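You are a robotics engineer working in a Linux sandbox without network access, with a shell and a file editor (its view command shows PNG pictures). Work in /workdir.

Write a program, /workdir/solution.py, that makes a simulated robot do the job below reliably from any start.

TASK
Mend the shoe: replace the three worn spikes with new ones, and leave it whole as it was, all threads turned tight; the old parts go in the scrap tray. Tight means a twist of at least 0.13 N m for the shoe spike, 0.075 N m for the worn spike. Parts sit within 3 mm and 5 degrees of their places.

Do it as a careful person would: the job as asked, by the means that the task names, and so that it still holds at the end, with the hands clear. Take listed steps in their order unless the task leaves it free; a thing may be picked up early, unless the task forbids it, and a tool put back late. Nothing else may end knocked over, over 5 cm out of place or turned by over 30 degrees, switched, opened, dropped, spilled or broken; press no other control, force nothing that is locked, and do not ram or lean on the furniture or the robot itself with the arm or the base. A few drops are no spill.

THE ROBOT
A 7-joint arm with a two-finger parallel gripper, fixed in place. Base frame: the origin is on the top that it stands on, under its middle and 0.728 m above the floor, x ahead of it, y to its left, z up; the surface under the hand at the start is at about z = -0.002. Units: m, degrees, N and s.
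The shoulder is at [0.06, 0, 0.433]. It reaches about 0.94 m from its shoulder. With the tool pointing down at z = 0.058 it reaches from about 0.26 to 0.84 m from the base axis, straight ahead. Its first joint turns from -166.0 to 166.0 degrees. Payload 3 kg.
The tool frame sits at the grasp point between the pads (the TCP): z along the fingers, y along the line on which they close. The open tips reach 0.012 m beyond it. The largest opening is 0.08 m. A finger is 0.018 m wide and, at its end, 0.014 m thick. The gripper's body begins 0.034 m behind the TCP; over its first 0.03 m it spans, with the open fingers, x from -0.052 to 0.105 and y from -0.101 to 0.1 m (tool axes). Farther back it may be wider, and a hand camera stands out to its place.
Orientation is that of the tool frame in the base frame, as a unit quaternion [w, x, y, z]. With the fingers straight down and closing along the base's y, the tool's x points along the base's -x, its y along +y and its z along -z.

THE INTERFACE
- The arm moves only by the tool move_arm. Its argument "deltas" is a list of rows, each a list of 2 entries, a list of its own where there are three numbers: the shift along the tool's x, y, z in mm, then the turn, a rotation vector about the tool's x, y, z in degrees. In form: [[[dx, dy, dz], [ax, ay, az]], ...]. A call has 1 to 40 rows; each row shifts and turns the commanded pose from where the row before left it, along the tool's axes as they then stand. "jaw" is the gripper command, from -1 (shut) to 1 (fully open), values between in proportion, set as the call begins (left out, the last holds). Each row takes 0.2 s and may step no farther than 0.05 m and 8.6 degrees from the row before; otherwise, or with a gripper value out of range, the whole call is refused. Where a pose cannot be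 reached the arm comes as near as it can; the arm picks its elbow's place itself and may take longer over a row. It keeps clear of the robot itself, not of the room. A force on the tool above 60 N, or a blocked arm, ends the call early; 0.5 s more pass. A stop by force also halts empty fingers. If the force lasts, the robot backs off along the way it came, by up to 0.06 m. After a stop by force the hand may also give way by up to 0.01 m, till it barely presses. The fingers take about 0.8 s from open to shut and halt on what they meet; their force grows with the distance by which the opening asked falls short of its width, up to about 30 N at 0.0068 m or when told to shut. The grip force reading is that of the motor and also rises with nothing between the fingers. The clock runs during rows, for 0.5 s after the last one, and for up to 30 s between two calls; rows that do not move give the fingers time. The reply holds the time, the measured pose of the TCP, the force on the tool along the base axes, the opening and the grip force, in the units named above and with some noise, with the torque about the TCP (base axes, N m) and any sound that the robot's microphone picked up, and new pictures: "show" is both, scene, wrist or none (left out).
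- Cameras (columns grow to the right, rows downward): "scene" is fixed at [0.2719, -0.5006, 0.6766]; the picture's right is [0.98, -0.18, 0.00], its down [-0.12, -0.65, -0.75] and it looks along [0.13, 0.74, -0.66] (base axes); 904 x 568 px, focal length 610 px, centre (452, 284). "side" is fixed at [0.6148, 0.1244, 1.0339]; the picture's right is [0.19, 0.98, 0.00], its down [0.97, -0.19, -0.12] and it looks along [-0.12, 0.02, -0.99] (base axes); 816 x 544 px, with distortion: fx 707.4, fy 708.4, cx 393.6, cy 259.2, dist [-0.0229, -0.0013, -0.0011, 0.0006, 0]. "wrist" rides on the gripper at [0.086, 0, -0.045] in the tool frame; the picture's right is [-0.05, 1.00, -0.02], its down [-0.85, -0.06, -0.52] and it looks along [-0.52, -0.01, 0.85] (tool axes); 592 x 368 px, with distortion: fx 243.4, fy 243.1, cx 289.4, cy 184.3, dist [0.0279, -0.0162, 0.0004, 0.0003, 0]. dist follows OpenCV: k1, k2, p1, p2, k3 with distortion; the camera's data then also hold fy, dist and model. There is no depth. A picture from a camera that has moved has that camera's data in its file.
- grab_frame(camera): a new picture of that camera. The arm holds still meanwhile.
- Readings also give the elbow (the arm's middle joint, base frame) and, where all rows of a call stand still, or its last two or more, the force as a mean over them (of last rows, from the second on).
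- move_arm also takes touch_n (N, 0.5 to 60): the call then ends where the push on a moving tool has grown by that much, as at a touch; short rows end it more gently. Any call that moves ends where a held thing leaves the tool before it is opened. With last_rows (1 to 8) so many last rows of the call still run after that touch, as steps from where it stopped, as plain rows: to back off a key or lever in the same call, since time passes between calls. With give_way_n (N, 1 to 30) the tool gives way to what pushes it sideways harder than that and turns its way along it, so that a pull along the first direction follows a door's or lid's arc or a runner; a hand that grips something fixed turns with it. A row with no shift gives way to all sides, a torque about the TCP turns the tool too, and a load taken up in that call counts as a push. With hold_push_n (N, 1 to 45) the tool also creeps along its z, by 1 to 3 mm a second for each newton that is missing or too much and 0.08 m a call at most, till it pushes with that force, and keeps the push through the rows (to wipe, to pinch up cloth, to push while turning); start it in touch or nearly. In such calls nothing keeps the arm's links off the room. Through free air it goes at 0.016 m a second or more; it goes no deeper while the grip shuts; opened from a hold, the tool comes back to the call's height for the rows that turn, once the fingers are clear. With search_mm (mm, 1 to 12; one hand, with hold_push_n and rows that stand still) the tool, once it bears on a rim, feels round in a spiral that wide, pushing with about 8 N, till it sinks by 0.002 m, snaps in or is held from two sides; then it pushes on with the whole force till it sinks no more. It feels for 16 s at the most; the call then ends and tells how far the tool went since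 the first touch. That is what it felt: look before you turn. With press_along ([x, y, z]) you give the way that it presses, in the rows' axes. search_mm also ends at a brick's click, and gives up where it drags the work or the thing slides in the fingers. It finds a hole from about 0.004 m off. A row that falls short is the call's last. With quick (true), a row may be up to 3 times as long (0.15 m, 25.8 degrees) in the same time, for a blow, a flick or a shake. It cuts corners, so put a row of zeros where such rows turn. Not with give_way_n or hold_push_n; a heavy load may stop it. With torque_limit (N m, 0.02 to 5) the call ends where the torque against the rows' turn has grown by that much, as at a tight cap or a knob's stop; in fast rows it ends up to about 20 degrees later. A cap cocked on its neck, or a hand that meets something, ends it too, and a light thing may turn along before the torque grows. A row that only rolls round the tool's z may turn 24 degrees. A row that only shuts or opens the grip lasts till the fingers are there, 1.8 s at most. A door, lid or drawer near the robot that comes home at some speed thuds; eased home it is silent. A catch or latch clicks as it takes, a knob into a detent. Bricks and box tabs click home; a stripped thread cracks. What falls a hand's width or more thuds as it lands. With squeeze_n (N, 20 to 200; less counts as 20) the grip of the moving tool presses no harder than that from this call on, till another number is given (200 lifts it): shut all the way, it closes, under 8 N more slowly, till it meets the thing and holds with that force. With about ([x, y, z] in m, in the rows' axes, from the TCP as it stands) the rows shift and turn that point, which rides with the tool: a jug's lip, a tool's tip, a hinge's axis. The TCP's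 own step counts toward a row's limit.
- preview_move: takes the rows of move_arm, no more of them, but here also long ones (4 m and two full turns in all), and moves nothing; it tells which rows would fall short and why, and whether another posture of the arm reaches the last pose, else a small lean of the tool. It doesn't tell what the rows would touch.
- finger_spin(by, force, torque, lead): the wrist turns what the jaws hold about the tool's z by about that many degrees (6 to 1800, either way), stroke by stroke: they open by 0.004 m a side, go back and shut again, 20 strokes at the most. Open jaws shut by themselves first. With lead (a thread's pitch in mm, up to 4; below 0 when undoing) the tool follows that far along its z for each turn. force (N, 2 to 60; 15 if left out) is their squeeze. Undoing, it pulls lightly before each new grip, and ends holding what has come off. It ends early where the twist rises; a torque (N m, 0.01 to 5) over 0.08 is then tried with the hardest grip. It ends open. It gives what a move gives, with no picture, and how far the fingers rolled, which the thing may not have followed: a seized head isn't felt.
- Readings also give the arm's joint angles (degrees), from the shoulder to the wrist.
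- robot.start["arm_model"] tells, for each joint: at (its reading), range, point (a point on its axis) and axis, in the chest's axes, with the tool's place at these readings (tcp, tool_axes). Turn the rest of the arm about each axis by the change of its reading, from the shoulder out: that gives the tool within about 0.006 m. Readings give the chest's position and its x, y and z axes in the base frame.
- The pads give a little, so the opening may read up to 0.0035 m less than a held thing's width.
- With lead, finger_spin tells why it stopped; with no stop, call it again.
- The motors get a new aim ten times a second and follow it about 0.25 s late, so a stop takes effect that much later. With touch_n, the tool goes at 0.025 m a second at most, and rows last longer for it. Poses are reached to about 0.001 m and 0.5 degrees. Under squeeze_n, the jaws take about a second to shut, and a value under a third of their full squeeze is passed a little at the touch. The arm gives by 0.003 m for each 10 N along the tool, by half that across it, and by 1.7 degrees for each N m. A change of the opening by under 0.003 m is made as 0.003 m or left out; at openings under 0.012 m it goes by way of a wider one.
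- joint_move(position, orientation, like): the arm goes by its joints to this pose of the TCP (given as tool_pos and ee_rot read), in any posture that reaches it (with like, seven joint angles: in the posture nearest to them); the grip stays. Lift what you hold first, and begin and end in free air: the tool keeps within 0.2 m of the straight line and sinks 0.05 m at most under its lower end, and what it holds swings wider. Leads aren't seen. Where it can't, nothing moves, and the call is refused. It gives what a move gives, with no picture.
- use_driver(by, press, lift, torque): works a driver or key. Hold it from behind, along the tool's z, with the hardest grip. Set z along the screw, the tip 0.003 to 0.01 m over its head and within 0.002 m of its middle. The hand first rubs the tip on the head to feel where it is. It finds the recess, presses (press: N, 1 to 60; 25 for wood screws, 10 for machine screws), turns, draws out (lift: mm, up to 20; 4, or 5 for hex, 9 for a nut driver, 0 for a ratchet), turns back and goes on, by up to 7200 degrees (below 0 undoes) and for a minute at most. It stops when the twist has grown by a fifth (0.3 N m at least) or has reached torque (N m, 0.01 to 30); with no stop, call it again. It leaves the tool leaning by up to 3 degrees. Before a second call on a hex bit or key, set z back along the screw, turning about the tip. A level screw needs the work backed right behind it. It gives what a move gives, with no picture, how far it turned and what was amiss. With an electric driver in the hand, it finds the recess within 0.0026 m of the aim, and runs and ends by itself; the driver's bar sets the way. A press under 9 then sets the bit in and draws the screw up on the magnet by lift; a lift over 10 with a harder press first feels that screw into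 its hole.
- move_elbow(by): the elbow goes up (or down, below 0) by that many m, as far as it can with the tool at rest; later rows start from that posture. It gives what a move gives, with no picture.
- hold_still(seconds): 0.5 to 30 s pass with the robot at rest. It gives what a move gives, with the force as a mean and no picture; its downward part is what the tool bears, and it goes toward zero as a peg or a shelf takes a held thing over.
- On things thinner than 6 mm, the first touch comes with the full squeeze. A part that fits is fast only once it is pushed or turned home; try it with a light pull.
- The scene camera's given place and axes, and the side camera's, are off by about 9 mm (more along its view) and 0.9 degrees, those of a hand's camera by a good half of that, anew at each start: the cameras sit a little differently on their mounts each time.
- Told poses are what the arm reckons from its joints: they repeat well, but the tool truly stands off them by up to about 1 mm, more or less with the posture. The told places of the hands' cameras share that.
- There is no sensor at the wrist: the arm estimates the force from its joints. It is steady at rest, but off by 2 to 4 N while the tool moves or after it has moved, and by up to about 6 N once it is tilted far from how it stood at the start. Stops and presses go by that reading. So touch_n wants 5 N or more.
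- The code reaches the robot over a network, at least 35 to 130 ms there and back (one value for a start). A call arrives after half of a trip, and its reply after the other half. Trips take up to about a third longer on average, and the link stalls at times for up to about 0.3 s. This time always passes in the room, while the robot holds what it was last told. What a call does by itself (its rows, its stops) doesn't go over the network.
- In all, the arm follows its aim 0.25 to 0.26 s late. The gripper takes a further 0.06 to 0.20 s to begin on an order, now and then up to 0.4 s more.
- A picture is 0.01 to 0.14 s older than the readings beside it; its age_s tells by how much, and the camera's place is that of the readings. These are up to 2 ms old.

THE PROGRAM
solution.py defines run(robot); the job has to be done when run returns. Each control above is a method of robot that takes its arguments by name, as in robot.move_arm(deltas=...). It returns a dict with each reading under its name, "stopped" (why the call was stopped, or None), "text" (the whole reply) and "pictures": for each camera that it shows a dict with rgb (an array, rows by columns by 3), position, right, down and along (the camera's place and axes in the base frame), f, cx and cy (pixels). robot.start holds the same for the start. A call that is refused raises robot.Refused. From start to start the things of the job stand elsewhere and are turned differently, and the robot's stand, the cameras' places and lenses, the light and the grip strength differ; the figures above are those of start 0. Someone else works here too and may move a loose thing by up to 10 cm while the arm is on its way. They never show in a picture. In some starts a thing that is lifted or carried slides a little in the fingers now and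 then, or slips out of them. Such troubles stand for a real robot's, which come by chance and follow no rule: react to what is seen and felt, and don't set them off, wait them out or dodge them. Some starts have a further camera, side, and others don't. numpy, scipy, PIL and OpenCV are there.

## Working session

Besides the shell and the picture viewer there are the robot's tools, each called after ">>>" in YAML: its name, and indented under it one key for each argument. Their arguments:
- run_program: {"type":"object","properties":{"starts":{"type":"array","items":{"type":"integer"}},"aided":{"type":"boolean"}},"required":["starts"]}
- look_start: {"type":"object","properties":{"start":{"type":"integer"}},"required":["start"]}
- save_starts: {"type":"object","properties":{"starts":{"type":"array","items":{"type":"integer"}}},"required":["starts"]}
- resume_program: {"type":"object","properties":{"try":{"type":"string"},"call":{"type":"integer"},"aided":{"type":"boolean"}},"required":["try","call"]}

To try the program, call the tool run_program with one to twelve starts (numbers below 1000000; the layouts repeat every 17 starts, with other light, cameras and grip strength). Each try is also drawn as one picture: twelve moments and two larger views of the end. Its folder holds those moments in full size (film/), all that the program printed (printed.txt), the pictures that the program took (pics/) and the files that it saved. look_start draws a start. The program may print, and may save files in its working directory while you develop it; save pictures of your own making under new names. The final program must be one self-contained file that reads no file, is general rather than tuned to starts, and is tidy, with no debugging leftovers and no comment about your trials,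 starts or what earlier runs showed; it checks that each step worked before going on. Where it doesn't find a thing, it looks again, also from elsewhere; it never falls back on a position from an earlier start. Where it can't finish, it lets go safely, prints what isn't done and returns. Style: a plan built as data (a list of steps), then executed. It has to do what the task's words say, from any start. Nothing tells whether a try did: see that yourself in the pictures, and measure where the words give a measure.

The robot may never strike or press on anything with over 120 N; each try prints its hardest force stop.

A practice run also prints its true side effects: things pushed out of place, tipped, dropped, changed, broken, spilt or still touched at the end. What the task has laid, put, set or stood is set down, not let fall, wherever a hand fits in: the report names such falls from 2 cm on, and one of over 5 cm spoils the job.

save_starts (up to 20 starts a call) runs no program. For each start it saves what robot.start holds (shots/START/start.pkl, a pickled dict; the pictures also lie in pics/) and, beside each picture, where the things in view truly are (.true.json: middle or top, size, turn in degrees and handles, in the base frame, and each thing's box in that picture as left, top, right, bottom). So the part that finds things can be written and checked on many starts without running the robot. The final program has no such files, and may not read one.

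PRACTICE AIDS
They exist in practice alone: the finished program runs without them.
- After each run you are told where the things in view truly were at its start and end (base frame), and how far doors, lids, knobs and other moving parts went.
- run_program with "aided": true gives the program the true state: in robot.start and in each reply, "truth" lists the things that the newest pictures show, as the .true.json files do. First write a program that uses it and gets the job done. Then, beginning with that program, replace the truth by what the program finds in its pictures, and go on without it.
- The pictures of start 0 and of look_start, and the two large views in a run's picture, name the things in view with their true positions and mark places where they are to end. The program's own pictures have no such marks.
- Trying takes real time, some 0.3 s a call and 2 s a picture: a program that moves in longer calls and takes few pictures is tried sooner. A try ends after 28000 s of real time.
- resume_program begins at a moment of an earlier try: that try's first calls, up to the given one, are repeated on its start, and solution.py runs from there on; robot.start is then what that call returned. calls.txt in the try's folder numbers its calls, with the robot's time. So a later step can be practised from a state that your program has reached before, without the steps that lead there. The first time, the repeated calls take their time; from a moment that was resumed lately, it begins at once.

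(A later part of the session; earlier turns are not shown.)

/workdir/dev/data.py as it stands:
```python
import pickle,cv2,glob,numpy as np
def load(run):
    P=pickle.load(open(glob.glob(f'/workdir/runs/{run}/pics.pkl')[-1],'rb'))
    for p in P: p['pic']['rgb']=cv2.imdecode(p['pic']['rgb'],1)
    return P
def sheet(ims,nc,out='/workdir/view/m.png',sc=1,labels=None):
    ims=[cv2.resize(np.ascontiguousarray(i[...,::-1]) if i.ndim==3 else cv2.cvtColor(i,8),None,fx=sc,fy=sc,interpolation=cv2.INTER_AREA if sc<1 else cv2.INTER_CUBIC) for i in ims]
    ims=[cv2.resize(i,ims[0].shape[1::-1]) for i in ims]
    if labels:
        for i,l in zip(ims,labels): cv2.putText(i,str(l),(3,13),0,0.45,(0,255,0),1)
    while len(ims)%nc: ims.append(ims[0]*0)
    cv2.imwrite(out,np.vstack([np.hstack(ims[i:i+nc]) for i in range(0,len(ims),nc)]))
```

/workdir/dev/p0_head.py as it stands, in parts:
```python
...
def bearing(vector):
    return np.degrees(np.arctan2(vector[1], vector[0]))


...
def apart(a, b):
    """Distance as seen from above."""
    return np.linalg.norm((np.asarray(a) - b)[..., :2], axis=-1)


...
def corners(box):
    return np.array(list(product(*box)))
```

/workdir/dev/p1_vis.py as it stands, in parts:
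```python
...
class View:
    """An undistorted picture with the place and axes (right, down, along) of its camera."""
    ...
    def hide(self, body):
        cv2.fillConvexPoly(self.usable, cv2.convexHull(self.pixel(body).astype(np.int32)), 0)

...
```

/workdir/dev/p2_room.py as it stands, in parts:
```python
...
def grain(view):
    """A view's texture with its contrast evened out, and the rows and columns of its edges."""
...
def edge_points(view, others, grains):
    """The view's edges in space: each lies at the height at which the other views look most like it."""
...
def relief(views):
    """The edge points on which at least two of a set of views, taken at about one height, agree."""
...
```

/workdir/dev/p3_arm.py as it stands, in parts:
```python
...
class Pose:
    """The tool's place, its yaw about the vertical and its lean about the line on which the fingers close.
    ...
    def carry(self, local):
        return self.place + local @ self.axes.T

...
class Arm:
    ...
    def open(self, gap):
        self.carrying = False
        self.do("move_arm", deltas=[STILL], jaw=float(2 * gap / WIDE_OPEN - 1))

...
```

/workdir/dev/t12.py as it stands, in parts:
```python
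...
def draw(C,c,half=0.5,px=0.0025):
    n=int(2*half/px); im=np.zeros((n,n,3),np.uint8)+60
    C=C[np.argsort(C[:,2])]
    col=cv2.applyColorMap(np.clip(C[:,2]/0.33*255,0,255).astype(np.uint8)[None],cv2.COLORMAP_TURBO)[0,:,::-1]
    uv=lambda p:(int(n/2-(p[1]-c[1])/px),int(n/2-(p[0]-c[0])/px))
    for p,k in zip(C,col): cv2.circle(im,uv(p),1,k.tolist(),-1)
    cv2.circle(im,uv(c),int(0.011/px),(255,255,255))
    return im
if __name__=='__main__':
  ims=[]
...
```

```bash
cd /workdir/runs/012_start0; grep -v "   \. " log.txt | cut -c1-330 | head -70; grep -n "go_over" log.txt | tail -7
```

```text
   0.0    0 STEP look the work over
  48.3    9 on_sole [(14, 0.21, 0.0113), (14, 0.2, 0.0116), (14, 0.2, 0.0117), (14, 0.2, 0.0116), (11, 0.1, 0.0106), (14, 0.1, 0.0107), (12, 0.1, 0.0104)]
  48.3    9 calibrate 7 [-0.2107 -1.6177 -1.0803 -0.3496  7.3967  2.2017] px 0.06758340918208042
  48.3   33 chart R 0.01089080309127696 table 0.0006728731002215559 spares [array([0.3275, 0.1965, 0.0101]), array([0.338 , 0.1183, 0.0101]), array([ 0.4042, -0.1499,  0.0092])] [14, 14, 14] Tray(middle=array([0.666 , 0.3459, 0.0007]), half=np.float64(0.04918231815099716), turn=np.float64(-39.52861700311322), shade=np.float32(-0
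  85.8   36 on_sole [(19, 0.21, 0.0113), (19, 0.21, 0.0114), (19, 0.21, 0.0113), (19, 0.21, 0.0114), (15, 0.1, 0.0107), (17, 0.1, 0.0108), (17, 0.1, 0.0104)]
  90.7   36   ranked 0.6 [0.5356 0.1153 0.1456] [-110.    0.] room 0.025
 106.6   37    ! move_arm {'deltas': 40, 'touch_n': 6} [0.5363, 0.1154, 0.1444] [-110.    0.] 0.0 [1.3, 1.0, 2.6] -0.02 [33, 25, -16, 137, 21, 20, 94] stopped in row 33: the force on the tool changed by as much as was asked; the commanded pose now lies on the row's line, as far along as the tool got
 106.6   37 TRUE felt shoe spike [0.536, 0.115, 0.126] est-true [-0.4  0.3 -0.2] tilt 0 yaw -140.0 0.02
 108.0   37 calibrate 7 [ 1.0989 -3.9945  0.2095 -3.1296  5.2481 11.3445] px 0.11011759303625929
 108.0   67 chart R 0.010626519369862761 table -0.0022390586717370735 spares [array([0.3374, 0.1198, 0.007 ]), array([0.3276, 0.1983, 0.007 ]), array([ 0.4015, -0.1496,  0.0067])] [18, 18, 17, 3] Tray(middle=array([ 0.6686,  0.3451, -0.0022]), half=np.float64(0.0493480060249567), turn=np.float64(-40.02788275327476), shade=np.flo
 108.0   67 TRUE seat shoe spike [0.536, 0.115, 0.126] est-true [-0.   0.1 -0.1] tilt 0 yaw -140.0 0.02
 108.0   67 TRUE seat shoe spike [0.456, 0.077, 0.126] est-true [-1.2  0.9  0.2] tilt 0 yaw -140.0 0.02
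 108.0   67 TRUE seat shoe spike [0.503, 0.085, 0.126] est-true [-0.4  0.   0.1] tilt 0 yaw -140.0 0.02
 108.0   67 TRUE seat shoe spike [0.507, 0.15, 0.126] est-true [-0.9  1.   0. ] tilt 0 yaw -140.0 0.02
 108.0   67 TRUE seat worn spike [0.621, 0.187, 0.126] est-true [-0.9  0.5 -0.5] tilt 0 yaw -140.0 0.02
 108.0   67 TRUE seat worn spike [0.471, 0.123, 0.126] est-true [-1.   0.5 -0.5] tilt 0 yaw -140.0 0.02
 108.0   67 TRUE seat worn spike [0.593, 0.22, 0.126] est-true [-0.4  0.7 -0.7] tilt 0 yaw -140.0 0.02
 108.0   67 TRUE seat shoe spike [0.339, 0.119, 0.004] est-true [-1.6  0.8  0.6] tilt 0 yaw -105.0 0.02
 108.0   67 TRUE seat shoe spike [0.329, 0.197, 0.004] est-true [-1.4  1.3  0.6] tilt 0 yaw -67.0 0.02
 108.0   67 TRUE seat shoe spike [0.403, -0.151, 0.004] est-true [-1.5  1.4  0.3] tilt 0 yaw 35.0 0.02
 108.0   67 STEP unscrew worn spike 1
 131.5   67 go_over 21 30 [ 0.  2. 18. 25. 25. 25. 18.  1.  0.  0. 10. 25. 25. 25. 25. 10.  0.  0.  0.  2. 18. 25. 25. 25. 25. 25. 25. 25. 25. 25. 25. 25.]
 158.6   67    ! finger_spin {'lead': -3.0, 'by': -90.0, 'force': 30} [0.6201, 0.1874, 0.1382] [189.  -0.] 0.0308 [1.9, 0.7, 1.0] -0.07 [-15, 42, 33, 114, -39, 35, -164] fingers rolled: -90.0
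 158.6   67 TRUE stroke worn spike [0.621, 0.187, 0.126] est-true [-0.9  0.5 -0.5] tilt 0 yaw -49.0 0.02
 171.2   67    ! finger_spin {'lead': -3.0, 'by': -90.0, 'force': 30} [0.6204, 0.1868, 0.1383] [190.  -0.] 0.0308 [1.5, 0.9, 0.0] 0.01 [-18, 43, 35, 114, -42, 36, -163] fingers rolled: -90.0
 171.2   67 TRUE stroke worn spike [0.621, 0.187, 0.127] est-true [-0.9  0.5 -1.5] tilt 0 yaw 42.0 0.02
 182.6   67    ! finger_spin {'lead': -3.0, 'by': -90.0, 'force': 30} [0.6195, 0.1865, 0.1391] [190.  -0.] 0.0308 [1.4, -0.6, 1.1] 0.01 [-18, 43, 36, 114, -42, 36, -163] fingers rolled: -90.0
 182.6   67 TRUE stroke worn spike [0.621, 0.187, 0.128] est-true [-0.9  0.5 -2.5] tilt 0 yaw 132.0 0.02
 195.7   67    ! finger_spin {'lead': -3.0, 'by': -90.0, 'force': 30} [0.6202, 0.1869, 0.1402] [190.  -0.] 0.0308 [2.1, 1.5, 1.2] 0.03 [-18, 43, 36, 114, -42, 37, -163] fingers rolled: -90.0
 195.7   67 TRUE stroke worn spike [0.621, 0.187, 0.129] est-true [-0.9  0.5 -3.5] tilt 0 yaw -138.0 0.02
 207.2   67    ! finger_spin {'lead': -3.0, 'by': -90.0, 'force': 30} [0.6203, 0.1869, 0.1412] [190.  -0.] 0.0308 [1.4, 2.6, 0.3] -0.06 [-18, 43, 36, 114, -43, 37, -162] fingers rolled: -90.0
 207.2   67 TRUE stroke worn spike [0.621, 0.187, 0.129] est-true [-0.9  0.5 -3.5] tilt 0 yaw -48.0 0.02
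 217.6   67    ! finger_spin {'lead': -3.0, 'by': -90.0, 'force': 30} [0.62, 0.1868, 0.1403] [190.  -0.] 0.0308 [1.1, 1.6, -0.6] -0.04 [-19, 43, 37, 114, -42, 37, -163] fingers rolled: -90.0
 217.6   67 TRUE stroke worn spike [0.621, 0.188, 0.129] est-true [-0.9 -0.5 -3.5] tilt 0 yaw 43.0 0.02
 230.7   67    ! finger_spin {'lead': -3.0, 'by': -90.0, 'force': 30} [0.62, 0.187, 0.1409] [190.   0.] 0.0308 [2.3, 2.9, -1.0] -0.03 [-19, 43, 37, 114, -43, 37, -162] fingers rolled: -90.0
 230.7   67 TRUE stroke worn spike [0.621, 0.188, 0.129] est-true [-0.9 -0.5 -3.5] tilt 0 yaw 132.0 0.02
 243.5   67    ! finger_spin {'lead': -3.0, 'by': -90.0, 'force': 30} [0.6203, 0.1875, 0.141] [190.   0.] 0.0308 [2.9, 1.7, 1.3] -0.01 [-19, 43, 37, 114, -44, 37, -162] fingers rolled: -90.0
 243.5   67 TRUE stroke worn spike [0.621, 0.188, 0.129] est-true [-0.9 -0.5 -3.5] tilt 0 yaw -137.0 0.02
 256.3   67    ! finger_spin {'lead': -3.0, 'by': -90.0, 'force': 30} [0.6202, 0.1876, 0.1409] [190.  -0.] 0.0308 [2.2, 4.2, 0.6] -0.03 [-20, 44, 37, 114, -43, 38, -162] fingers rolled: -90.0
 256.3   67 TRUE stroke worn spike [0.621, 0.188, 0.129] est-true [-0.9 -0.5 -3.5] tilt 0 yaw -46.0 0.02
 266.7   67    ! finger_spin {'lead': -3.0, 'by': -90.0, 'force': 30} [0.6202, 0.1875, 0.1412] [190.   0.] 0.0308 [0.8, 1.8, 0.0] -0.17 [-20, 43, 38, 114, -44, 37, -162] fingers rolled: -90.0
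 266.7   67 TRUE stroke worn spike [0.62, 0.188, 0.129] est-true [ 0.1 -0.5 -3.5] tilt 0 yaw 45.0 0.02
 279.7   67    ! finger_spin {'lead': -3.0, 'by': -90.0, 'force': 60} [0.6204, 0.1872, 0.1379] [190.  -0.] 0.0308 [-0.1, 1.9, -0.8] 0.14 [-20, 44, 37, 114, -44, 37, -162] fingers rolled: -90.0
 279.7   67 TRUE stroke worn spike [0.621, 0.187, 0.129] est-true [-0.9  0.5 -3.5] tilt 0 yaw 136.0 0.02
 290.2   67    ! finger_spin {'lead': -3.0, 'by': -90.0, 'force': 60} [0.62, 0.1877, 0.1385] [190.   0.] 0.031 [1.5, 0.8, 0.4] -0.06 [-20, 44, 37, 114, -44, 37, -161] fingers rolled: -90.0
 290.2   67 TRUE stroke worn spike [0.621, 0.187, 0.129] est-true [-0.9  0.5 -3.5] tilt 0 yaw -133.0 0.02
 300.9   67    ! finger_spin {'lead': -3.0, 'by': -90.0, 'force': 60} [0.62, 0.1871, 0.1398] [190.  -0.] 0.0308 [1.4, 0.7, -0.4] 0.18 [-20, 44, 38, 114, -44, 38, -162] fingers rolled: -90.0
 300.9   67 TRUE stroke worn spike [0.621, 0.188, 0.129] est-true [-0.9 -0.5 -3.5] tilt 0 yaw -39.0 0.02
 313.7   67    ! finger_spin {'lead': -3.0, 'by': -90.0, 'force': 60} [0.6208, 0.1871, 0.1394] [190.  -0.] 0.031 [1.6, 1.6, 1.2] -0.06 [-20, 44, 38, 114, -44, 38, -161] fingers rolled: -90.0
 313.7   67 TRUE stroke worn spike [0.62, 0.187, 0.129] est-true [ 0.1  0.5 -3.5] tilt 0 yaw 51.0 0.02
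 326.5   67    ! finger_spin {'lead': -3.0, 'by': -90.0, 'force': 60} [0.6204, 0.187, 0.1414] [190.   0.] 0.0298 [0.9, 2.7, 1.8] 0.12 [-20, 44, 38, 114, -44, 38, -162] fingers rolled: -90.0
 326.5   67 TRUE stroke worn spike [0.62, 0.187, 0.129] est-true [ 0.1  0.5 -3.5] tilt 0 yaw 140.0 0.02
 339.2   67    ! finger_spin {'lead': -3.0, 'by': -90.0, 'force': 60} [0.6203, 0.1872, 0.1407] [190.   0.] 0.0298 [-0.3, 0.7, 1.0] 0.03 [-20, 44, 38, 114, -44, 38, -161] fingers rolled: -90.0
 339.2   67 TRUE stroke worn spike [0.621, 0.188, 0.129] est-true [-0.9 -0.5 -3.5] tilt 0 yaw -131.0 0.02
 352.3   67    ! finger_spin {'lead': -3.0, 'by': -90.0, 'force': 60} [0.6201, 0.1881, 0.1415] [190.  -0.] 0.0298 [1.0, 0.8, 0.1] 0.03 [-20, 44, 38, 114, -44, 38, -162] fingers rolled: -90.0
 352.3   67 TRUE stroke worn spike [0.621, 0.187, 0.129] est-true [-0.9  0.5 -3.5] tilt 0 yaw -39.0 0.02
 365.3   67    ! finger_spin {'lead': -3.0, 'by': -90.0, 'force': 60} [0.6204, 0.1871, 0.1408] [190.   0.] 0.031 [3.2, 1.9, 1.0] -0.09 [-20, 44, 38, 114, -44, 38, -162] fingers rolled: -90.0
 365.3   67 TRUE stroke worn spike [0.621, 0.188, 0.129] est-true [-0.9 -0.5 -3.5] tilt 0 yaw 52.0 0.02
 378.4   67    ! finger_spin {'lead': -3.0, 'by': -90.0, 'force': 60} [0.6198, 0.1868, 0.1411] [190.  -0.] 0.0308 [1.9, 1.9, 0.1] 0.08 [-20, 44, 38, 114, -44, 38, -162] fingers rolled: -90.0
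 378.4   67 TRUE stroke worn spike [0.621, 0.187, 0.129] est-true [-0.9  0.5 -3.5] tilt 0 yaw 142.0 0.02
 391.4   67    ! finger_spin {'lead': -3.0, 'by': -90.0, 'force': 60} [0.6209, 0.1872, 0.1418] [190.  -0.] 0.0308 [1.8, 2.3, 1.5] 0.04 [-20, 44, 38, 114, -44, 38, -162] fingers rolled: -90.0
 391.4   67 TRUE stroke worn spike [0.621, 0.187, 0.129] est-true [-0.9  0.5 -3.5] tilt 0 yaw -129.0 0.02
 391.4   67 TROUBLE unscrew worn spike 1 the worn spike does not come off
 391.4   67 STEP unscrew worn spike 1
 392.2   67 go_over 21 30 [ 0.  2. 18. 25. 25. 25. 18.  1.  0.  0. 10. 25. 25. 25. 25. 10.  0.  0.  0.  2. 18. 25. 25. 25. 25. 25. 25. 25. 25. 25. 25. 25.]
 407.4   67    ! finger_spin {'lead': -3.0, 'by': -90.0, 'force': 30} [0.6202, 0.1872, 0.137] [190.  -0.] 0.031 [3.5, 1.2, -0.6] -0.01 [-21, 45, 39, 114, -46, 38, -161] fingers rolled: -90.0
 407.4   67 TRUE stroke worn spike [0.62, 0.188, 0.129] est-true [ 0.1 -0.5 -3.5] tilt 0 yaw -40.0 0.02
 420.2   67    ! finger_spin {'lead': -3.0, 'by': -90.0, 'force': 30} [0.6201, 0.1872, 0.1386] [190.  -0.] 0.0308 [0.1, 2.6, 0.5] 0.02 [-21, 45, 39, 114, -45, 38, -161] fingers rolled: -90.0
 420.2   67 TRUE stroke worn spike [0.621, 0.188, 0.129] est-true [-0.9 -0.5 -3.5] tilt 0 yaw 51.0 0.02
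 431.8   67    ! finger_spin {'lead': -3.0, 'by': -90.0, 'force': 30} [0.6199, 0.1866, 0.1387] [190.  -0.] 0.0312 [2.3, 2.3, -0.1] 0.09 [-21, 44, 39, 114, -46, 38, -161] fingers rolled: -90.0
1967:4151.0   73 go_over 10 22 [25. 25. 25. 25. 25. 25. 25. 25. 25. 25. 25. 25. 25. 25. 25. 25. 25. 25. 25. 25. 25. 25. 25. 25. 25. 25. 25. 25. 25. 25. 25. 25.]
1983:4171.6   74 go_over 12 24 [ 9.  8. 19. 25. 25. 25. 25. 16. 13. 15. 14. 14. 25. 25. 25. 25. 25. 25. 25. 25. 25. 25. 25. 25. 25. 16. 13. 15. 14. 14. 25. 25.]
1999:4192.1   74 go_over 10 22 [ 3. 10. 17. 10.  3.  0.  0.  0.  0.  0.  0.  1.  8.  9.  0.  0.  0.  0.  0.  0.  7. 10.  3.  0.  0.  0.  0.  0.  0.  1.  8. 15.]
2003:4192.9   74 go_over 10 22 [ 3. 10. 17. 10.  3.  0.  0.  0.  0.  0.  0.  1.  8.  9.  0.  0.  0.  0.  0.  0.  7. 10.  3.  0.  0.  0.  0.  0.  0.  1.  8. 15.]
2007:4193.7   74 go_over 10 22 [ 3. 10. 17. 10.  3.  0.  0.  0.  0.  0.  0.  1.  8.  9.  0.  0.  0.  0.  0.  0.  7. 10.  3.  0.  0.  0.  0.  0.  0.  1.  8. 15.]
2011:4194.5   74 go_over 10 22 [ 3. 10. 17. 10.  3.  0.  0.  0.  0.  0.  0.  1.  8.  9.  0.  0.  0.  0.  0.  0.  7. 10.  3.  0.  0.  0.  0.  0.  0.  1.  8. 15.]
2015:4195.3   74 go_over 10 22 [ 3. 10. 17. 10.  3.  0.  0.  0.  0.  0.  0.  1.  8.  9.  0.  0.  0.  0.  0.  0.  7. 10.  3.  0.  0.  0.  0.  0.  0.  1.  8. 15.]
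```

```bash
cd /workdir/runs/012_start0; sed -n 1,14p log.txt | cut -c1-200; grep -n "" log.txt | sed -n 62,135p | grep -v TRUE| cut -c1-200; grep -h -i "come off" ../00[2-8]*/printed.txt | cut -c1-250 | head -12; grep -h -B3 -A12 "finger_spin" ../00[3-5]*/printed.txt | grep -i "stroke\|finger_spin\|rolled" | cut -c1-200 | head -50
```

```text
   0.0    0 STEP look the work over
   1.0    0    . move_arm {'deltas': 2} [0.4685, 0.1246, 0.4604] [-17.  -0.] 0.08 [2.2, 1.3, -0.4] -0.27 [15, -22, 2, 138, 1, 65, 16]
   8.0    4    . move_arm {'deltas': 12} [0.5103, 0.1723, 0.568] [-106.   19.] 0.08 [1.0, 1.7, 0.9] -0.05 [6, -17, 6, 119, 22, 76, 93]
   8.8    4    . move_arm {'deltas': 1} [0.5101, 0.1724, 0.568] [-106.   19.] 0.08 [1.3, 1.0, 0.7] -0.06 [7, -17, 6, 119, 22, 76, 93]
   8.8    4    . picture 0
  11.2    4    . move_arm {'deltas': 8} [0.4641, 0.1453, 0.568] [-48.  19.] 0.08 [2.5, 1.4, 0.4] 0.13 [12, -14, 2, 113, 13, 96, 42]
  12.0    4    . move_arm {'deltas': 1} [0.4643, 0.1454, 0.5682] [-49.  19.] 0.08 [2.5, 1.9, 0.2] 0.14 [12, -14, 2, 113, 13, 96, 42]
  12.0    4    . picture 1
  14.3    4    . move_arm {'deltas': 8} [0.4636, 0.092, 0.5676] [16. 19.] 0.08 [0.1, 1.1, -0.3] -0.09 [16, -14, -1, 111, -4, 102, -14]
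  15.1    4    . move_arm {'deltas': 1} [0.4635, 0.0923, 0.5677] [16. 19.] 0.08 [0.2, 1.1, -0.5] -0.1 [16, -14, -1, 111, -4, 102, -14]
  15.1    4    . picture 2
  17.5    4    . move_arm {'deltas': 8} [0.5056, 0.0627, 0.5686] [78. 19.] 0.08 [0.4, 2.8, 0.3] -0.17 [20, -16, -4, 116, -19, 88, -67]
  18.3    4    . move_arm {'deltas': 1} [0.5056, 0.0627, 0.5686] [77. 19.] 0.08 [0.3, 2.6, 0.4] -0.16 [20, -16, -4, 116, -19, 88, -67]
  18.3    4    . picture 3
62:  85.8   33    . picture 18
63:  85.8   36 on_sole [(19, 0.21, 0.0113), (19, 0.21, 0.0114), (19, 0.21, 0.0113), (19, 0.21, 0.0114), (15, 0.1, 0.0107), (17, 0.1, 0.0108), (17, 0.1, 0.0104)]
64:  90.7   36    . move_arm {'deltas': 1, 'jaw': -1.0} [0.5331, 0.1394, 0.2704] [185.   3.] 0.0 [-0.1, 2.7, -0.6] -0.17 [-2, 5, 18, 141, -2, 32, -184]
65:  90.7   36   ranked 0.6 [0.5356 0.1153 0.1456] [-110.    0.] room 0.025
66:  99.5   37    . move_arm {'deltas': 40} [0.536, 0.1159, 0.1748] [-110.    0.] 0.0 [2.1, 0.4, 0.2] -0.05 [36, 20, -20, 138, 18, 23, 97]
67: 106.6   37    ! move_arm {'deltas': 40, 'touch_n': 6} [0.5363, 0.1154, 0.1444] [-110.    0.] 0.0 [1.3, 1.0, 2.6] -0.02 [33, 25, -16, 137, 21, 20, 94] stopped in row 33: the force on the tool chang
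69: 108.0   37    . move_arm {'deltas': 4} [0.5358, 0.1148, 0.174] [-110.    0.] 0.0 [1.7, 2.3, -0.2] -0.14 [36, 20, -20, 138, 18, 23, 97]
70: 108.0   37 calibrate 7 [ 1.0989 -3.9945  0.2095 -3.1296  5.2481 11.3445] px 0.11011759303625929
71: 108.0   67 chart R 0.010626519369862761 table -0.0022390586717370735 spares [array([0.3374, 0.1198, 0.007 ]), array([0.3276, 0.1983, 0.007 ]), array([ 0.4015, -0.1496,  0.0067])] [18, 18, 17, 3] T
82: 108.0   67 STEP unscrew worn spike 1
83: 131.5   67    . move_arm {'deltas': 1, 'jaw': -0.24} [0.5359, 0.1148, 0.1741] [-110.    0.] 0.03 [1.7, 2.4, -0.2] -0.15 [36, 20, -20, 138, 18, 23, 97]
84: 131.5   67 go_over 21 30 [ 0.  2. 18. 25. 25. 25. 18.  1.  0.  0. 10. 25. 25. 25. 25. 10.  0.  0.  0.  2. 18. 25. 25. 25. 25. 25. 25. 25. 25. 25. 25. 25.]
85: 132.6   67    . move_arm {'deltas': 2} [0.5359, 0.1154, 0.2083] [-110.   -0.] 0.03 [1.9, 0.4, -2.4] 0.03 [38, 15, -23, 139, 12, 28, 101]
86: 139.1   67    . move_arm {'deltas': 29} [0.6199, 0.1872, 0.208] [100.   0.] 0.03 [-0.4, 2.4, 2.2] 0.0 [2, 27, 16, 118, -13, 36, -91]
87: 140.2   67    . move_arm {'deltas': 2} [0.6207, 0.1873, 0.1672] [100.   0.] 0.03 [1.8, 2.9, 0.5] 0.06 [5, 32, 14, 117, -14, 32, -91]
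88: 142.0   67    . move_arm {'deltas': 2, 'touch_n': 12} [0.6203, 0.1879, 0.1366] [100.   0.] 0.03 [0.3, 1.4, 2.3] -0.04 [6, 36, 12, 116, -15, 29, -90]
89: 142.8   67    . move_arm {'deltas': 1} [0.62, 0.187, 0.1366] [100.  -0.] 0.03 [1.2, 3.5, 1.6] 0.01 [5, 36, 13, 117, -15, 28, -90]
90: 143.5   67    . move_arm {'deltas': 1} [0.6199, 0.1879, 0.1368] [100.   0.] 0.03 [1.5, 2.7, 0.8] -0.08 [6, 36, 12, 116, -15, 29, -90]
91: 144.3   67    . move_arm {'deltas': 1} [0.6201, 0.1875, 0.1373] [100.   0.] 0.03 [2.0, 2.8, 0.9] -0.08 [6, 36, 12, 116, -15, 29, -90]
92: 158.6   67    ! finger_spin {'lead': -3.0, 'by': -90.0, 'force': 30} [0.6201, 0.1874, 0.1382] [189.  -0.] 0.0308 [1.9, 0.7, 1.0] -0.07 [-15, 42, 33, 114, -39, 35, -164] fingers rolled: -90.0
94: 161.6   67    . move_arm {'deltas': 12, 'touch_n': 12} [0.6199, 0.1876, 0.1386] [100.  -0.] 0.0308 [1.9, 2.6, 1.5] 0.02 [0, 37, 18, 116, -21, 30, -86]
95: 162.4   67    . move_arm {'deltas': 1} [0.6202, 0.1864, 0.1376] [100.   1.] 0.0308 [1.8, 1.2, 2.6] 0.0 [1, 37, 17, 116, -21, 30, -85]
96: 163.2   67    . move_arm {'deltas': 1} [0.6203, 0.1885, 0.1374] [100.  -0.] 0.0308 [3.4, 0.7, 0.8] 0.02 [0, 37, 18, 116, -21, 30, -86]
97: 164.0   67    . move_arm {'deltas': 1} [0.62, 0.1871, 0.1372] [100.   0.] 0.0308 [1.6, 0.3, 1.9] 0.05 [0, 37, 17, 116, -21, 30, -86]
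98: 171.2   67    ! finger_spin {'lead': -3.0, 'by': -90.0, 'force': 30} [0.6204, 0.1868, 0.1383] [190.  -0.] 0.0308 [1.5, 0.9, 0.0] 0.01 [-18, 43, 35, 114, -42, 36, -163] fingers rolled: -90.0
100: 174.4   67    . move_arm {'deltas': 13, 'touch_n': 12} [0.6205, 0.1879, 0.1385] [100.  -0.] 0.0308 [2.7, 0.7, 1.0] -0.23 [-2, 37, 20, 116, -24, 30, -84]
101: 175.2   67    . move_arm {'deltas': 1} [0.6203, 0.1876, 0.1386] [100.  -0.] 0.0308 [2.7, 0.8, 1.5] -0.21 [-2, 37, 20, 116, -24, 30, -84]
102: 182.6   67    ! finger_spin {'lead': -3.0, 'by': -90.0, 'force': 30} [0.6195, 0.1865, 0.1391] [190.  -0.] 0.0308 [1.4, -0.6, 1.1] 0.01 [-18, 43, 36, 114, -42, 36, -163] fingers rolled: -90.0
104: 185.6   67    . move_arm {'deltas': 12, 'touch_n': 12} [0.6203, 0.1876, 0.1396] [100.  -0.] 0.0308 [1.5, 0.8, 0.8] 0.11 [-3, 37, 21, 116, -24, 31, -84]
105: 186.4   67    . move_arm {'deltas': 1} [0.6202, 0.1876, 0.1385] [100.  -0.] 0.0308 [2.0, 2.7, 1.4] 0.14 [-3, 37, 20, 116, -24, 31, -84]
106: 187.3   67    . move_arm {'deltas': 1} [0.6203, 0.1877, 0.1395] [100.   0.] 0.0308 [3.0, 1.9, 0.0] 0.07 [-2, 37, 20, 116, -24, 31, -84]
107: 188.1   67    . move_arm {'deltas': 1} [0.6203, 0.1877, 0.1394] [100.   0.] 0.0308 [3.0, 2.0, 0.0] 0.07 [-2, 37, 20, 116, -24, 31, -84]
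108: 195.7   67    ! finger_spin {'lead': -3.0, 'by': -90.0, 'force': 30} [0.6202, 0.1869, 0.1402] [190.  -0.] 0.0308 [2.1, 1.5, 1.2] 0.03 [-18, 43, 36, 114, -42, 37, -163] fingers rolled: -90.0
110: 198.9   67    . move_arm {'deltas': 13, 'touch_n': 12} [0.6206, 0.187, 0.14] [100.  -0.] 0.0308 [1.4, 1.6, -1.1] 0.0 [-4, 37, 21, 116, -24, 31, -84]
111: 199.7   67    . move_arm {'deltas': 1} [0.6201, 0.1876, 0.1398] [100.   0.] 0.0308 [2.5, 1.8, 2.4] -0.03 [-3, 37, 21, 116, -25, 31, -84]
112: 207.2   67    ! finger_spin {'lead': -3.0, 'by': -90.0, 'force': 30} [0.6203, 0.1869, 0.1412] [190.  -0.] 0.0308 [1.4, 2.6, 0.3] -0.06 [-18, 43, 36, 114, -43, 37, -162] fingers rolled: -90.0
114: 210.2   67    . move_arm {'deltas': 12, 'touch_n': 12} [0.62, 0.1873, 0.1399] [100.  -0.] 0.0308 [2.6, 1.0, 0.8] 0.01 [-4, 37, 21, 116, -24, 31, -84]
115: 217.6   67    ! finger_spin {'lead': -3.0, 'by': -90.0, 'force': 30} [0.62, 0.1868, 0.1403] [190.  -0.] 0.0308 [1.1, 1.6, -0.6] -0.04 [-19, 43, 37, 114, -42, 37, -163] fingers rolled: -90.0
117: 220.8   67    . move_arm {'deltas': 13, 'touch_n': 12} [0.6208, 0.1875, 0.1397] [100.   0.] 0.0308 [2.4, 3.1, -0.6] 0.12 [-3, 37, 21, 116, -26, 31, -83]
118: 221.6   67    . move_arm {'deltas': 1} [0.6198, 0.1881, 0.1411] [100.   0.] 0.0308 [2.4, 3.7, 1.1] 0.04 [-4, 37, 21, 116, -25, 31, -83]
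119: 222.4   67    . move_arm {'deltas': 1} [0.6197, 0.1869, 0.1401] [100.  -0.] 0.0308 [1.0, 2.8, 1.2] 0.0 [-4, 37, 21, 116, -25, 31, -83]
120: 223.2   67    . move_arm {'deltas': 1} [0.621, 0.188, 0.1402] [100.  -0.] 0.0308 [2.1, 2.4, 0.3] 0.01 [-4, 38, 21, 116, -25, 31, -83]
121: 230.7   67    ! finger_spin {'lead': -3.0, 'by': -90.0, 'force': 30} [0.62, 0.187, 0.1409] [190.   0.] 0.0308 [2.3, 2.9, -1.0] -0.03 [-19, 43, 37, 114, -43, 37, -162] fingers rolled: -90.0
123: 233.7   67    . move_arm {'deltas': 12, 'touch_n': 12} [0.6207, 0.1875, 0.1399] [100.   0.] 0.0308 [2.7, 1.8, -0.4] -0.03 [-4, 38, 21, 116, -26, 31, -83]
124: 234.5   67    . move_arm {'deltas': 1} [0.6194, 0.1876, 0.14] [100.   0.] 0.0308 [2.5, 2.7, 0.5] 0.0 [-4, 37, 22, 116, -26, 31, -83]
125: 235.2   67    . move_arm {'deltas': 1} [0.62, 0.1871, 0.1399] [100.  -0.] 0.0308 [1.5, 2.1, 1.8] -0.01 [-4, 38, 22, 116, -25, 31, -83]
126: 236.0   67    . move_arm {'deltas': 1} [0.6204, 0.1878, 0.141] [100.   0.] 0.0308 [3.0, 1.8, 0.2] 0.02 [-4, 37, 22, 116, -26, 32, -83]
127: 243.5   67    ! finger_spin {'lead': -3.0, 'by': -90.0, 'force': 30} [0.6203, 0.1875, 0.141] [190.   0.] 0.0308 [2.9, 1.7, 1.3] -0.01 [-19, 43, 37, 114, -44, 37, -162] fingers rolled: -90.0
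129: 246.7   67    . move_arm {'deltas': 13, 'touch_n': 12} [0.6206, 0.1875, 0.1394] [100.  -0.] 0.0308 [3.0, 1.2, -0.1] 0.04 [-4, 38, 22, 116, -26, 31, -83]
130: 247.5   67    . move_arm {'deltas': 1} [0.6209, 0.1877, 0.1405] [100.   0.] 0.0308 [3.0, 2.3, -0.1] 0.01 [-4, 38, 22, 116, -26, 32, -83]
131: 248.3   67    . move_arm {'deltas': 1} [0.6195, 0.1878, 0.1404] [100.   0.] 0.0308 [3.2, 2.5, -0.2] -0.04 [-4, 37, 22, 116, -26, 30, -82]
132: 249.1   67    . move_arm {'deltas': 1} [0.6198, 0.1873, 0.1402] [100.  -0.] 0.0308 [2.0, 3.0, -0.1] -0.03 [-4, 38, 22, 116, -26, 31, -83]
133: 256.3   67    ! finger_spin {'lead': -3.0, 'by': -90.0, 'force': 30} [0.6202, 0.1876, 0.1409] [190.  -0.] 0.0308 [2.2, 4.2, 0.6] -0.03 [-20, 44, 37, 114, -43, 38, -162] fingers rolled: -90.0
135: 259.2   67    . move_arm {'deltas': 12, 'touch_n': 12} [0.6204, 0.1873, 0.1401] [100.  -0.] 0.0308 [1.6, 0.6, -0.3] -0.03 [-4, 38, 22, 116, -26, 32, -83]
   clock: 54.9 | tool_pos: [0.4715, 0.1231, 0.1446] | ee_rot: [0.007, 0.812, 0.584, 0.0] | force: [2.1, 2.1, -0.7] | wrist_torque: [-0.19, 0.25, -0.05] | finger_gap: 0.0188 | grip_force: 30.2 | joint angles: [-39.2, 29.2, 46.3, 144.4, -58.2, 25.4, -1
   clock: 53.0 | tool_pos: [0.4712, 0.123, 0.1466] | ee_rot: [0.001, 0.866, -0.501, 0.001] | wrist_torque: [-0.13, 0.09, 0.0] | finger_gap: 0.0186 | grip_force: 30.0 | joint angles: [-14.1, 20.3, 24.6, 147.7, -32.2, 16.0, -79.6] | fingers rolled: -12
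   147.6 finger_spin {'by': -120, 'lead': -3, 'force': 30} [0.6735, -0.2143, 0.1715] 0.0239 ['fingers rolled: -120.0', 'stopped: it has come off its thread and is still held']
   229.2 finger_spin {'by': -120, 'lead': -3, 'force': 30} [0.6264, -0.1134, 0.1716] 0.0244 ['fingers rolled: -120.0', 'stopped: it has come off its thread and is still held']
   311.6 finger_spin {'by': -120, 'lead': -3, 'force': 30} [0.6643, -0.1546, 0.1731] 0.0239 ['fingers rolled: -120.0', 'stopped: it has come off its thread and is still held']
   145.4 finger_spin {'by': -120, 'lead': -3, 'force': 30} [0.3221, -0.4813, 0.1513] 0.02 ['fingers rolled: -120.0', 'stopped: it has come off its thread and is still held']
   213.0 finger_spin {'by': -120, 'lead': -3, 'force': 30} [0.3679, -0.4286, 0.1507] 0.02 ['fingers rolled: -120.0', 'stopped: it has come off its thread and is still held']
   273.7 finger_spin {'by': -120, 'lead': -3, 'force': 30} [0.3522, -0.3132, 0.1508] 0.02 ['fingers rolled: -120.0', 'stopped: it has come off its thread and is still held']
   163.7 finger_spin {'by': -120, 'lead': -3, 'force': 30} [0.2728, 0.4635, 0.1716] 0.024 ['fingers rolled: -120.0', 'stopped: it has come off its thread and is still held']
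   232.3 finger_spin {'by': -120, 'lead': -3, 'force': 30} [0.3295, 0.4562, 0.1715] 0.0236 ['fingers rolled: -120.0', 'stopped: it has come off its thread and is still held']
   133.9 finger_spin {'by': -120, 'lead': -3, 'force': 30} [0.3442, 0.4398, 0.1559] 0.0211 ['fingers rolled: -120.0', 'stopped: it has come off its thread and is still held']
   209.5 finger_spin {'by': -120, 'lead': -3, 'force': 30} [0.3837, 0.3112, 0.1563] 0.0215 ['stops so far: 1, the hardest at 92 N', 'fingers rolled: -120.0', 'stopped: it has come off its thread and is still held']
>> finger_spin {'by': -120, 'lead': -1.0, 'force': 30}
   clock: 13.1 | tool_pos: [0.4714, 0.1223, 0.1391] | ee_rot: [0.002, 0.868, -0.497, 0.001] | mean force: [1.32, 1.23, 0.42] | wrist_torque: [-0.09, 0.22, 0.0] | finger_gap: 0.0296 | grip_force: 0.1 |
>> finger_spin {'by': -120, 'lead': -1.0, 'force': 30}
   clock: 27.2 | tool_pos: [0.4705, 0.1239, 0.1404] | ee_rot: [0.001, 0.866, -0.5, 0.002] | mean force: [2.0, 1.97, -0.44] | wrist_torque: [-0.17, 0.31, 0.0] | finger_gap: 0.0296 | grip_force: 0.1 | j
>> finger_spin {'by': -120, 'lead': -1.0, 'force': 30}
   clock: 41.0 | tool_pos: [0.4711, 0.1226, 0.1413] | ee_rot: [0.001, 0.867, -0.498, 0.002] | mean force: [1.62, 1.75, 0.76] | wrist_torque: [-0.19, 0.17, -0.11] | finger_gap: 0.0296 | grip_force: 0.0
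>> finger_spin {'by': -120, 'lead': -1.0, 'force': 30}
   clock: 53.0 | tool_pos: [0.4712, 0.123, 0.1466] | ee_rot: [0.001, 0.866, -0.501, 0.001] | wrist_torque: [-0.13, 0.09, 0.0] | finger_gap: 0.0186 | grip_force: 30.0 | joint angles: [-14.1, 20.3, 24.6
>> finger_spin {'by': 120, 'lead': 1.0, 'force': 30, 'torque': 0.16}
   clock: 95.3 | tool_pos: [0.4709, 0.1219, 0.1394] | ee_rot: [0.0, 0.866, 0.501, 0.001] | mean force: [2.18, 2.51, 0.91] | wrist_torque: [-0.31, 0.22, 0.04] | finger_gap: 0.031 | grip_force: 0.0 | jo
>> finger_spin {'by': 120, 'lead': 1.0, 'force': 30, 'torque': 0.16}
   clock: 106.8 | tool_pos: [0.4714, 0.123, 0.1392] | ee_rot: [-0.001, 0.866, 0.499, -0.002] | mean force: [1.34, 2.03, 0.67] | wrist_torque: [-0.26, 0.12, -0.02] | finger_gap: 0.031 | grip_force: 0.0
>> finger_spin {'by': 120, 'lead': 1.0, 'force': 30, 'torque': 0.16}
   clock: 118.4 | tool_pos: [0.471, 0.1229, 0.1386] | ee_rot: [0.001, 0.866, 0.501, 0.0] | mean force: [2.09, 1.93, 1.01] | wrist_torque: [-0.23, 0.26, -0.09] | finger_gap: 0.0294 | grip_force: 0.1 | 
>> finger_spin {'by': 120, 'lead': 1.0, 'force': 30, 'torque': 0.16}
   clock: 134.2 | tool_pos: [0.4708, 0.1232, 0.1385] | ee_rot: [0.001, 0.278, 0.961, 0.0] | mean force: [0.94, 2.61, -0.35] | wrist_torque: [-0.38, 0.12, -0.05] | finger_gap: 0.0296 | grip_force: 0.1 
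>> finger_spin {'by': 120, 'lead': 1.0, 'force': 30, 'torque': 0.16}
   clock: 147.6 | tool_pos: [0.4709, 0.123, 0.1371] | ee_rot: [0.001, 0.078, 0.997, -0.001] | mean force: [0.79, 0.48, 0.12] | wrist_torque: [-0.02, 0.24, 0.0] | finger_gap: 0.0298 | grip_force: 0.1 |
>> finger_spin {'by': 120, 'lead': 1.0, 'force': 30, 'torque': 0.2}
   clock: 159.5 | tool_pos: [0.4708, 0.123, 0.1374] | ee_rot: [0.0, 0.066, 0.998, 0.0] | mean force: [1.93, 0.48, 1.17] | wrist_torque: [-0.12, 0.13, -0.01] | finger_gap: 0.0308 | grip_force: 0.0 | jo
>> finger_spin {'by': 120, 'lead': 1.0, 'force': 30, 'torque': 0.25}
   clock: 171.5 | tool_pos: [0.4708, 0.1231, 0.1371] | ee_rot: [0.001, 0.077, 0.997, 0.0] | mean force: [1.04, 2.33, 0.95] | wrist_torque: [-0.27, 0.17, 0.01] | finger_gap: 0.0298 | grip_force: 0.0 | 
>> finger_spin {'by': 120, 'lead': 1.0, 'force': 30, 'torque': 0.3}
   clock: 184.4 | tool_pos: [0.4705, 0.1231, 0.1374] | ee_rot: [0.001, 0.111, 0.994, 0.0] | mean force: [1.75, 1.39, 0.25] | wrist_torque: [-0.14, 0.23, 0.0] | finger_gap: 0.0298 | grip_force: 0.0 | j
>> finger_spin {'by': 120, 'lead': 1.0, 'force': 30, 'torque': 0.4}
   clock: 197.2 | tool_pos: [0.4719, 0.1228, 0.1372] | ee_rot: [0.001, 0.144, 0.99, -0.005] | mean force: [1.97, 2.4, -0.36] | wrist_torque: [-0.22, 0.27, 0.01] | finger_gap: 0.0302 | grip_force: 0.0 
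>> finger_spin {'by': 120, 'lead': 1.0, 'force': 30, 'torque': 0.5}
   clock: 215.5 | tool_pos: [0.4709, 0.1228, 0.1374] | ee_rot: [-0.003, 0.878, 0.479, -0.001] | mean force: [4.14, 3.13, 0.48] | wrist_torque: [-0.32, 0.55, -0.01] | finger_gap: 0.0298 | grip_force: 0
>> finger_spin {'by': 120, 'lead': 1.0, 'force': 30, 'torque': 0.8}
   clock: 228.5 | tool_pos: [0.4718, 0.1222, 0.1376] | ee_rot: [0.001, 0.866, 0.499, -0.002] | mean force: [2.2, 1.44, 0.4] | wrist_torque: [-0.18, 0.27, 0.09] | finger_gap: 0.031 | grip_force: 0.1 | 
>> finger_spin {'by': 720, 'lead': 3.0, 'force': 30, 'torque': 0.2}
   clock: 204.7 | tool_pos: [0.471, 0.1228, 0.1419] | ee_rot: [0.006, -0.184, 0.983, 0.0] | mean force: [3.31, 2.09, 1.29] | wrist_torque: [-0.28, 0.39, 0.0] | finger_gap: 0.0296 | grip_force: 0.1 | j
```

```bash
cd /workdir/dev; cat > cl.py <<'E'
from t12 import *
import sys
ims=[]
for run in sys.argv[1:]:
    R=pickle.load(open(glob.glob(f'/workdir/runs/{run}/room.pkl')[-1],'rb')); C=R['tops']; c=np.mean(R['seats'],0)
    ims+=[draw(C,c,0.5,0.002),draw(C,c,0.2,0.0008)]
    h=C[(apart(C,c)<0.2)&(C[:,2]>c[2]+0.015)]; print(run,len(C),c,len(h),np.histogram(h[:,2]-c[2],np.arange(0.015,0.2,0.01))[0])
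sheet(ims,4 if len(ims)>2 else 2)
E
python cl.py 012_start0
```

```text
012_start0 13479 [0.526  0.1372 0.1282] 51 [ 0  0  0  0  0 51  0  0  0  0  0  0  0  0  0  0  0  0]
```

View /workdir/view/m.png

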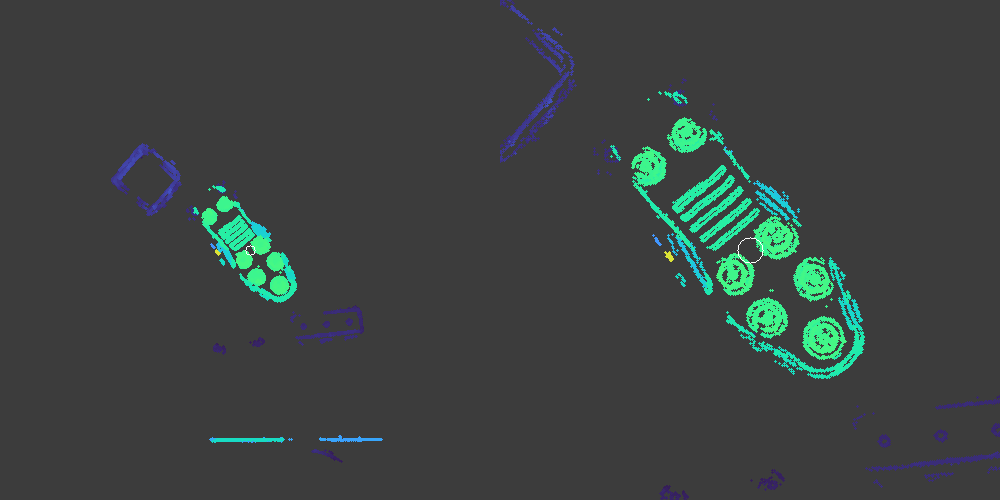

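```bash
cd /workdir/dev; cat > t18.py <<'E'
from t12 import *
def views(run,mount=None):
    P=load(run); R=pickle.load(open(glob.glob(f'/workdir/runs/{run}/room.pkl')[-1],'rb')); V=[]
    for p in P:
        l=p['last']; T=Rotation.from_quat(np.roll(l['ee_rot'],-1)).as_matrix(); gap=l['finger_gap']
        pose=Pose(np.array(l['tool_pos']),bearing(T[:,1])-90,bearing([-T[2,2],T[2,0]]))
        v=View(p['pic'],R['mount'] if mount is None else mount,pose); v.truth=p['truth']; v.last=l
        inner=0 if l['grip_force']>10 else gap/2-0.002
        f=np.vstack([corners([(-0.012,0.012),(inner,gap/2+0.017),(0.018,)]),corners([(-0.014,0.014),(inner,gap/2+0.03),(-0.04,)])])
        for s in (1,-1): v.hide(pose.carry(f*[1,s,1]))
        V.append(v)
    return V,R
if __name__=='__main__':
    V,R=views('012_start0'); c=np.mean(R['seats'],0)
    for ring in (V[:6],V[6:14],V[14:19]):
        g={v:grain(v) for v in ring}
        cl=[edge_points(v,sorted(ring,key=lambda o:apart(o.place,v.place))[1:5],g) for v in ring]
        print([len(C) for C in cl],[int(((apart(C,c)<0.2)&(C[:,2]>c[2]+0.03)).sum()) for C in cl])
        C=relief(ring); print('  kept',((apart(C,c)<0.2)&(C[:,2]>c[2]+0.03)).sum())
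    sheet([(v.rgb*(0.5+0.5*v.usable[...,None])).astype(np.uint8) for v in (V[0],V[7],V[14],V[16],V[18],V[19])],3,sc=0.8)
E
python t18.py; grep "see\|TRUE match\|TRUE line" ../runs/012_start0/log.txt | cut -c1-200; tail -42 ../runs/012_start0/log.txt | grep finger_spin | cut -c1-300
```

```text
[2198, 2612, 2287, 2802, 2107, 2354] [1, 0, 0, 0, 0, 0]
  kept 0
[1655, 1880, 1845, 2086, 1878, 2127, 2304, 2136] [10, 0, 0, 0, 5, 0, 0, 0]
  kept 0
[1407, 2062, 1364, 2108, 975] [37, 26, 0, 26, 4]
  kept 51
4149.5   73 see 0.976 off [ 0.6  0.2 -0.9] in line [-0.2  0.2 -0.2] axis [ 0.0629 -0.0021 -0.998 ]
4149.5   73 TRUE match shoe spike [0.536, 0.115, 0.126] est-true [ 0.5  0.1 -0.7] tilt 0 yaw -137.0 0.02
4149.5   73 TRUE line shoe spike [0.536, 0.115, 0.126] est-true [-0.3  0.1 -0. ] tilt 0 yaw -137.0 0.02
4170.1   74 see 0.972 off [-1.1 -0.4  1.6] in line [ 0.3 -0.4  0.3] axis [ 0.0687  0.0047 -0.9976]
4170.1   74 TRUE match shoe spike [0.456, 0.077, 0.126] est-true [-2.4  0.3  1.5] tilt 0 yaw -138.0 0.02
4170.1   74 TRUE line shoe spike [0.456, 0.077, 0.126] est-true [-1.   0.3  0.2] tilt 0 yaw -138.0 0.02
4190.6   74 see 0.976 off [ 0.7 -0.1 -0.5] in line [ 0.1 -0.1  0.1] axis [ 0.0572  0.004  -0.9984]
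4190.6   74 TRUE match shoe spike [0.503, 0.085, 0.126] est-true [ 0.4  0.1 -0.6] tilt 0 yaw -136.0 0.02
4190.6   74 TRUE line shoe spike [0.503, 0.085, 0.126] est-true [-0.2  0.1  0. ] tilt 0 yaw -136.0 0.02
4188.4   74    ! finger_spin {'lead': 3.0, 'by': 120.0, 'force': 30, 'torque': 0.22} [0.5023, 0.0852, 0.1375] [127.  -0.] 0.0302 [2.0, 1.7, 0.5] 0.0 [-21, 24, 25, 143, -35, 18, -101] fingers rolled: 1.0 stopped: the twist at the wrist rose to the torque asked for
```

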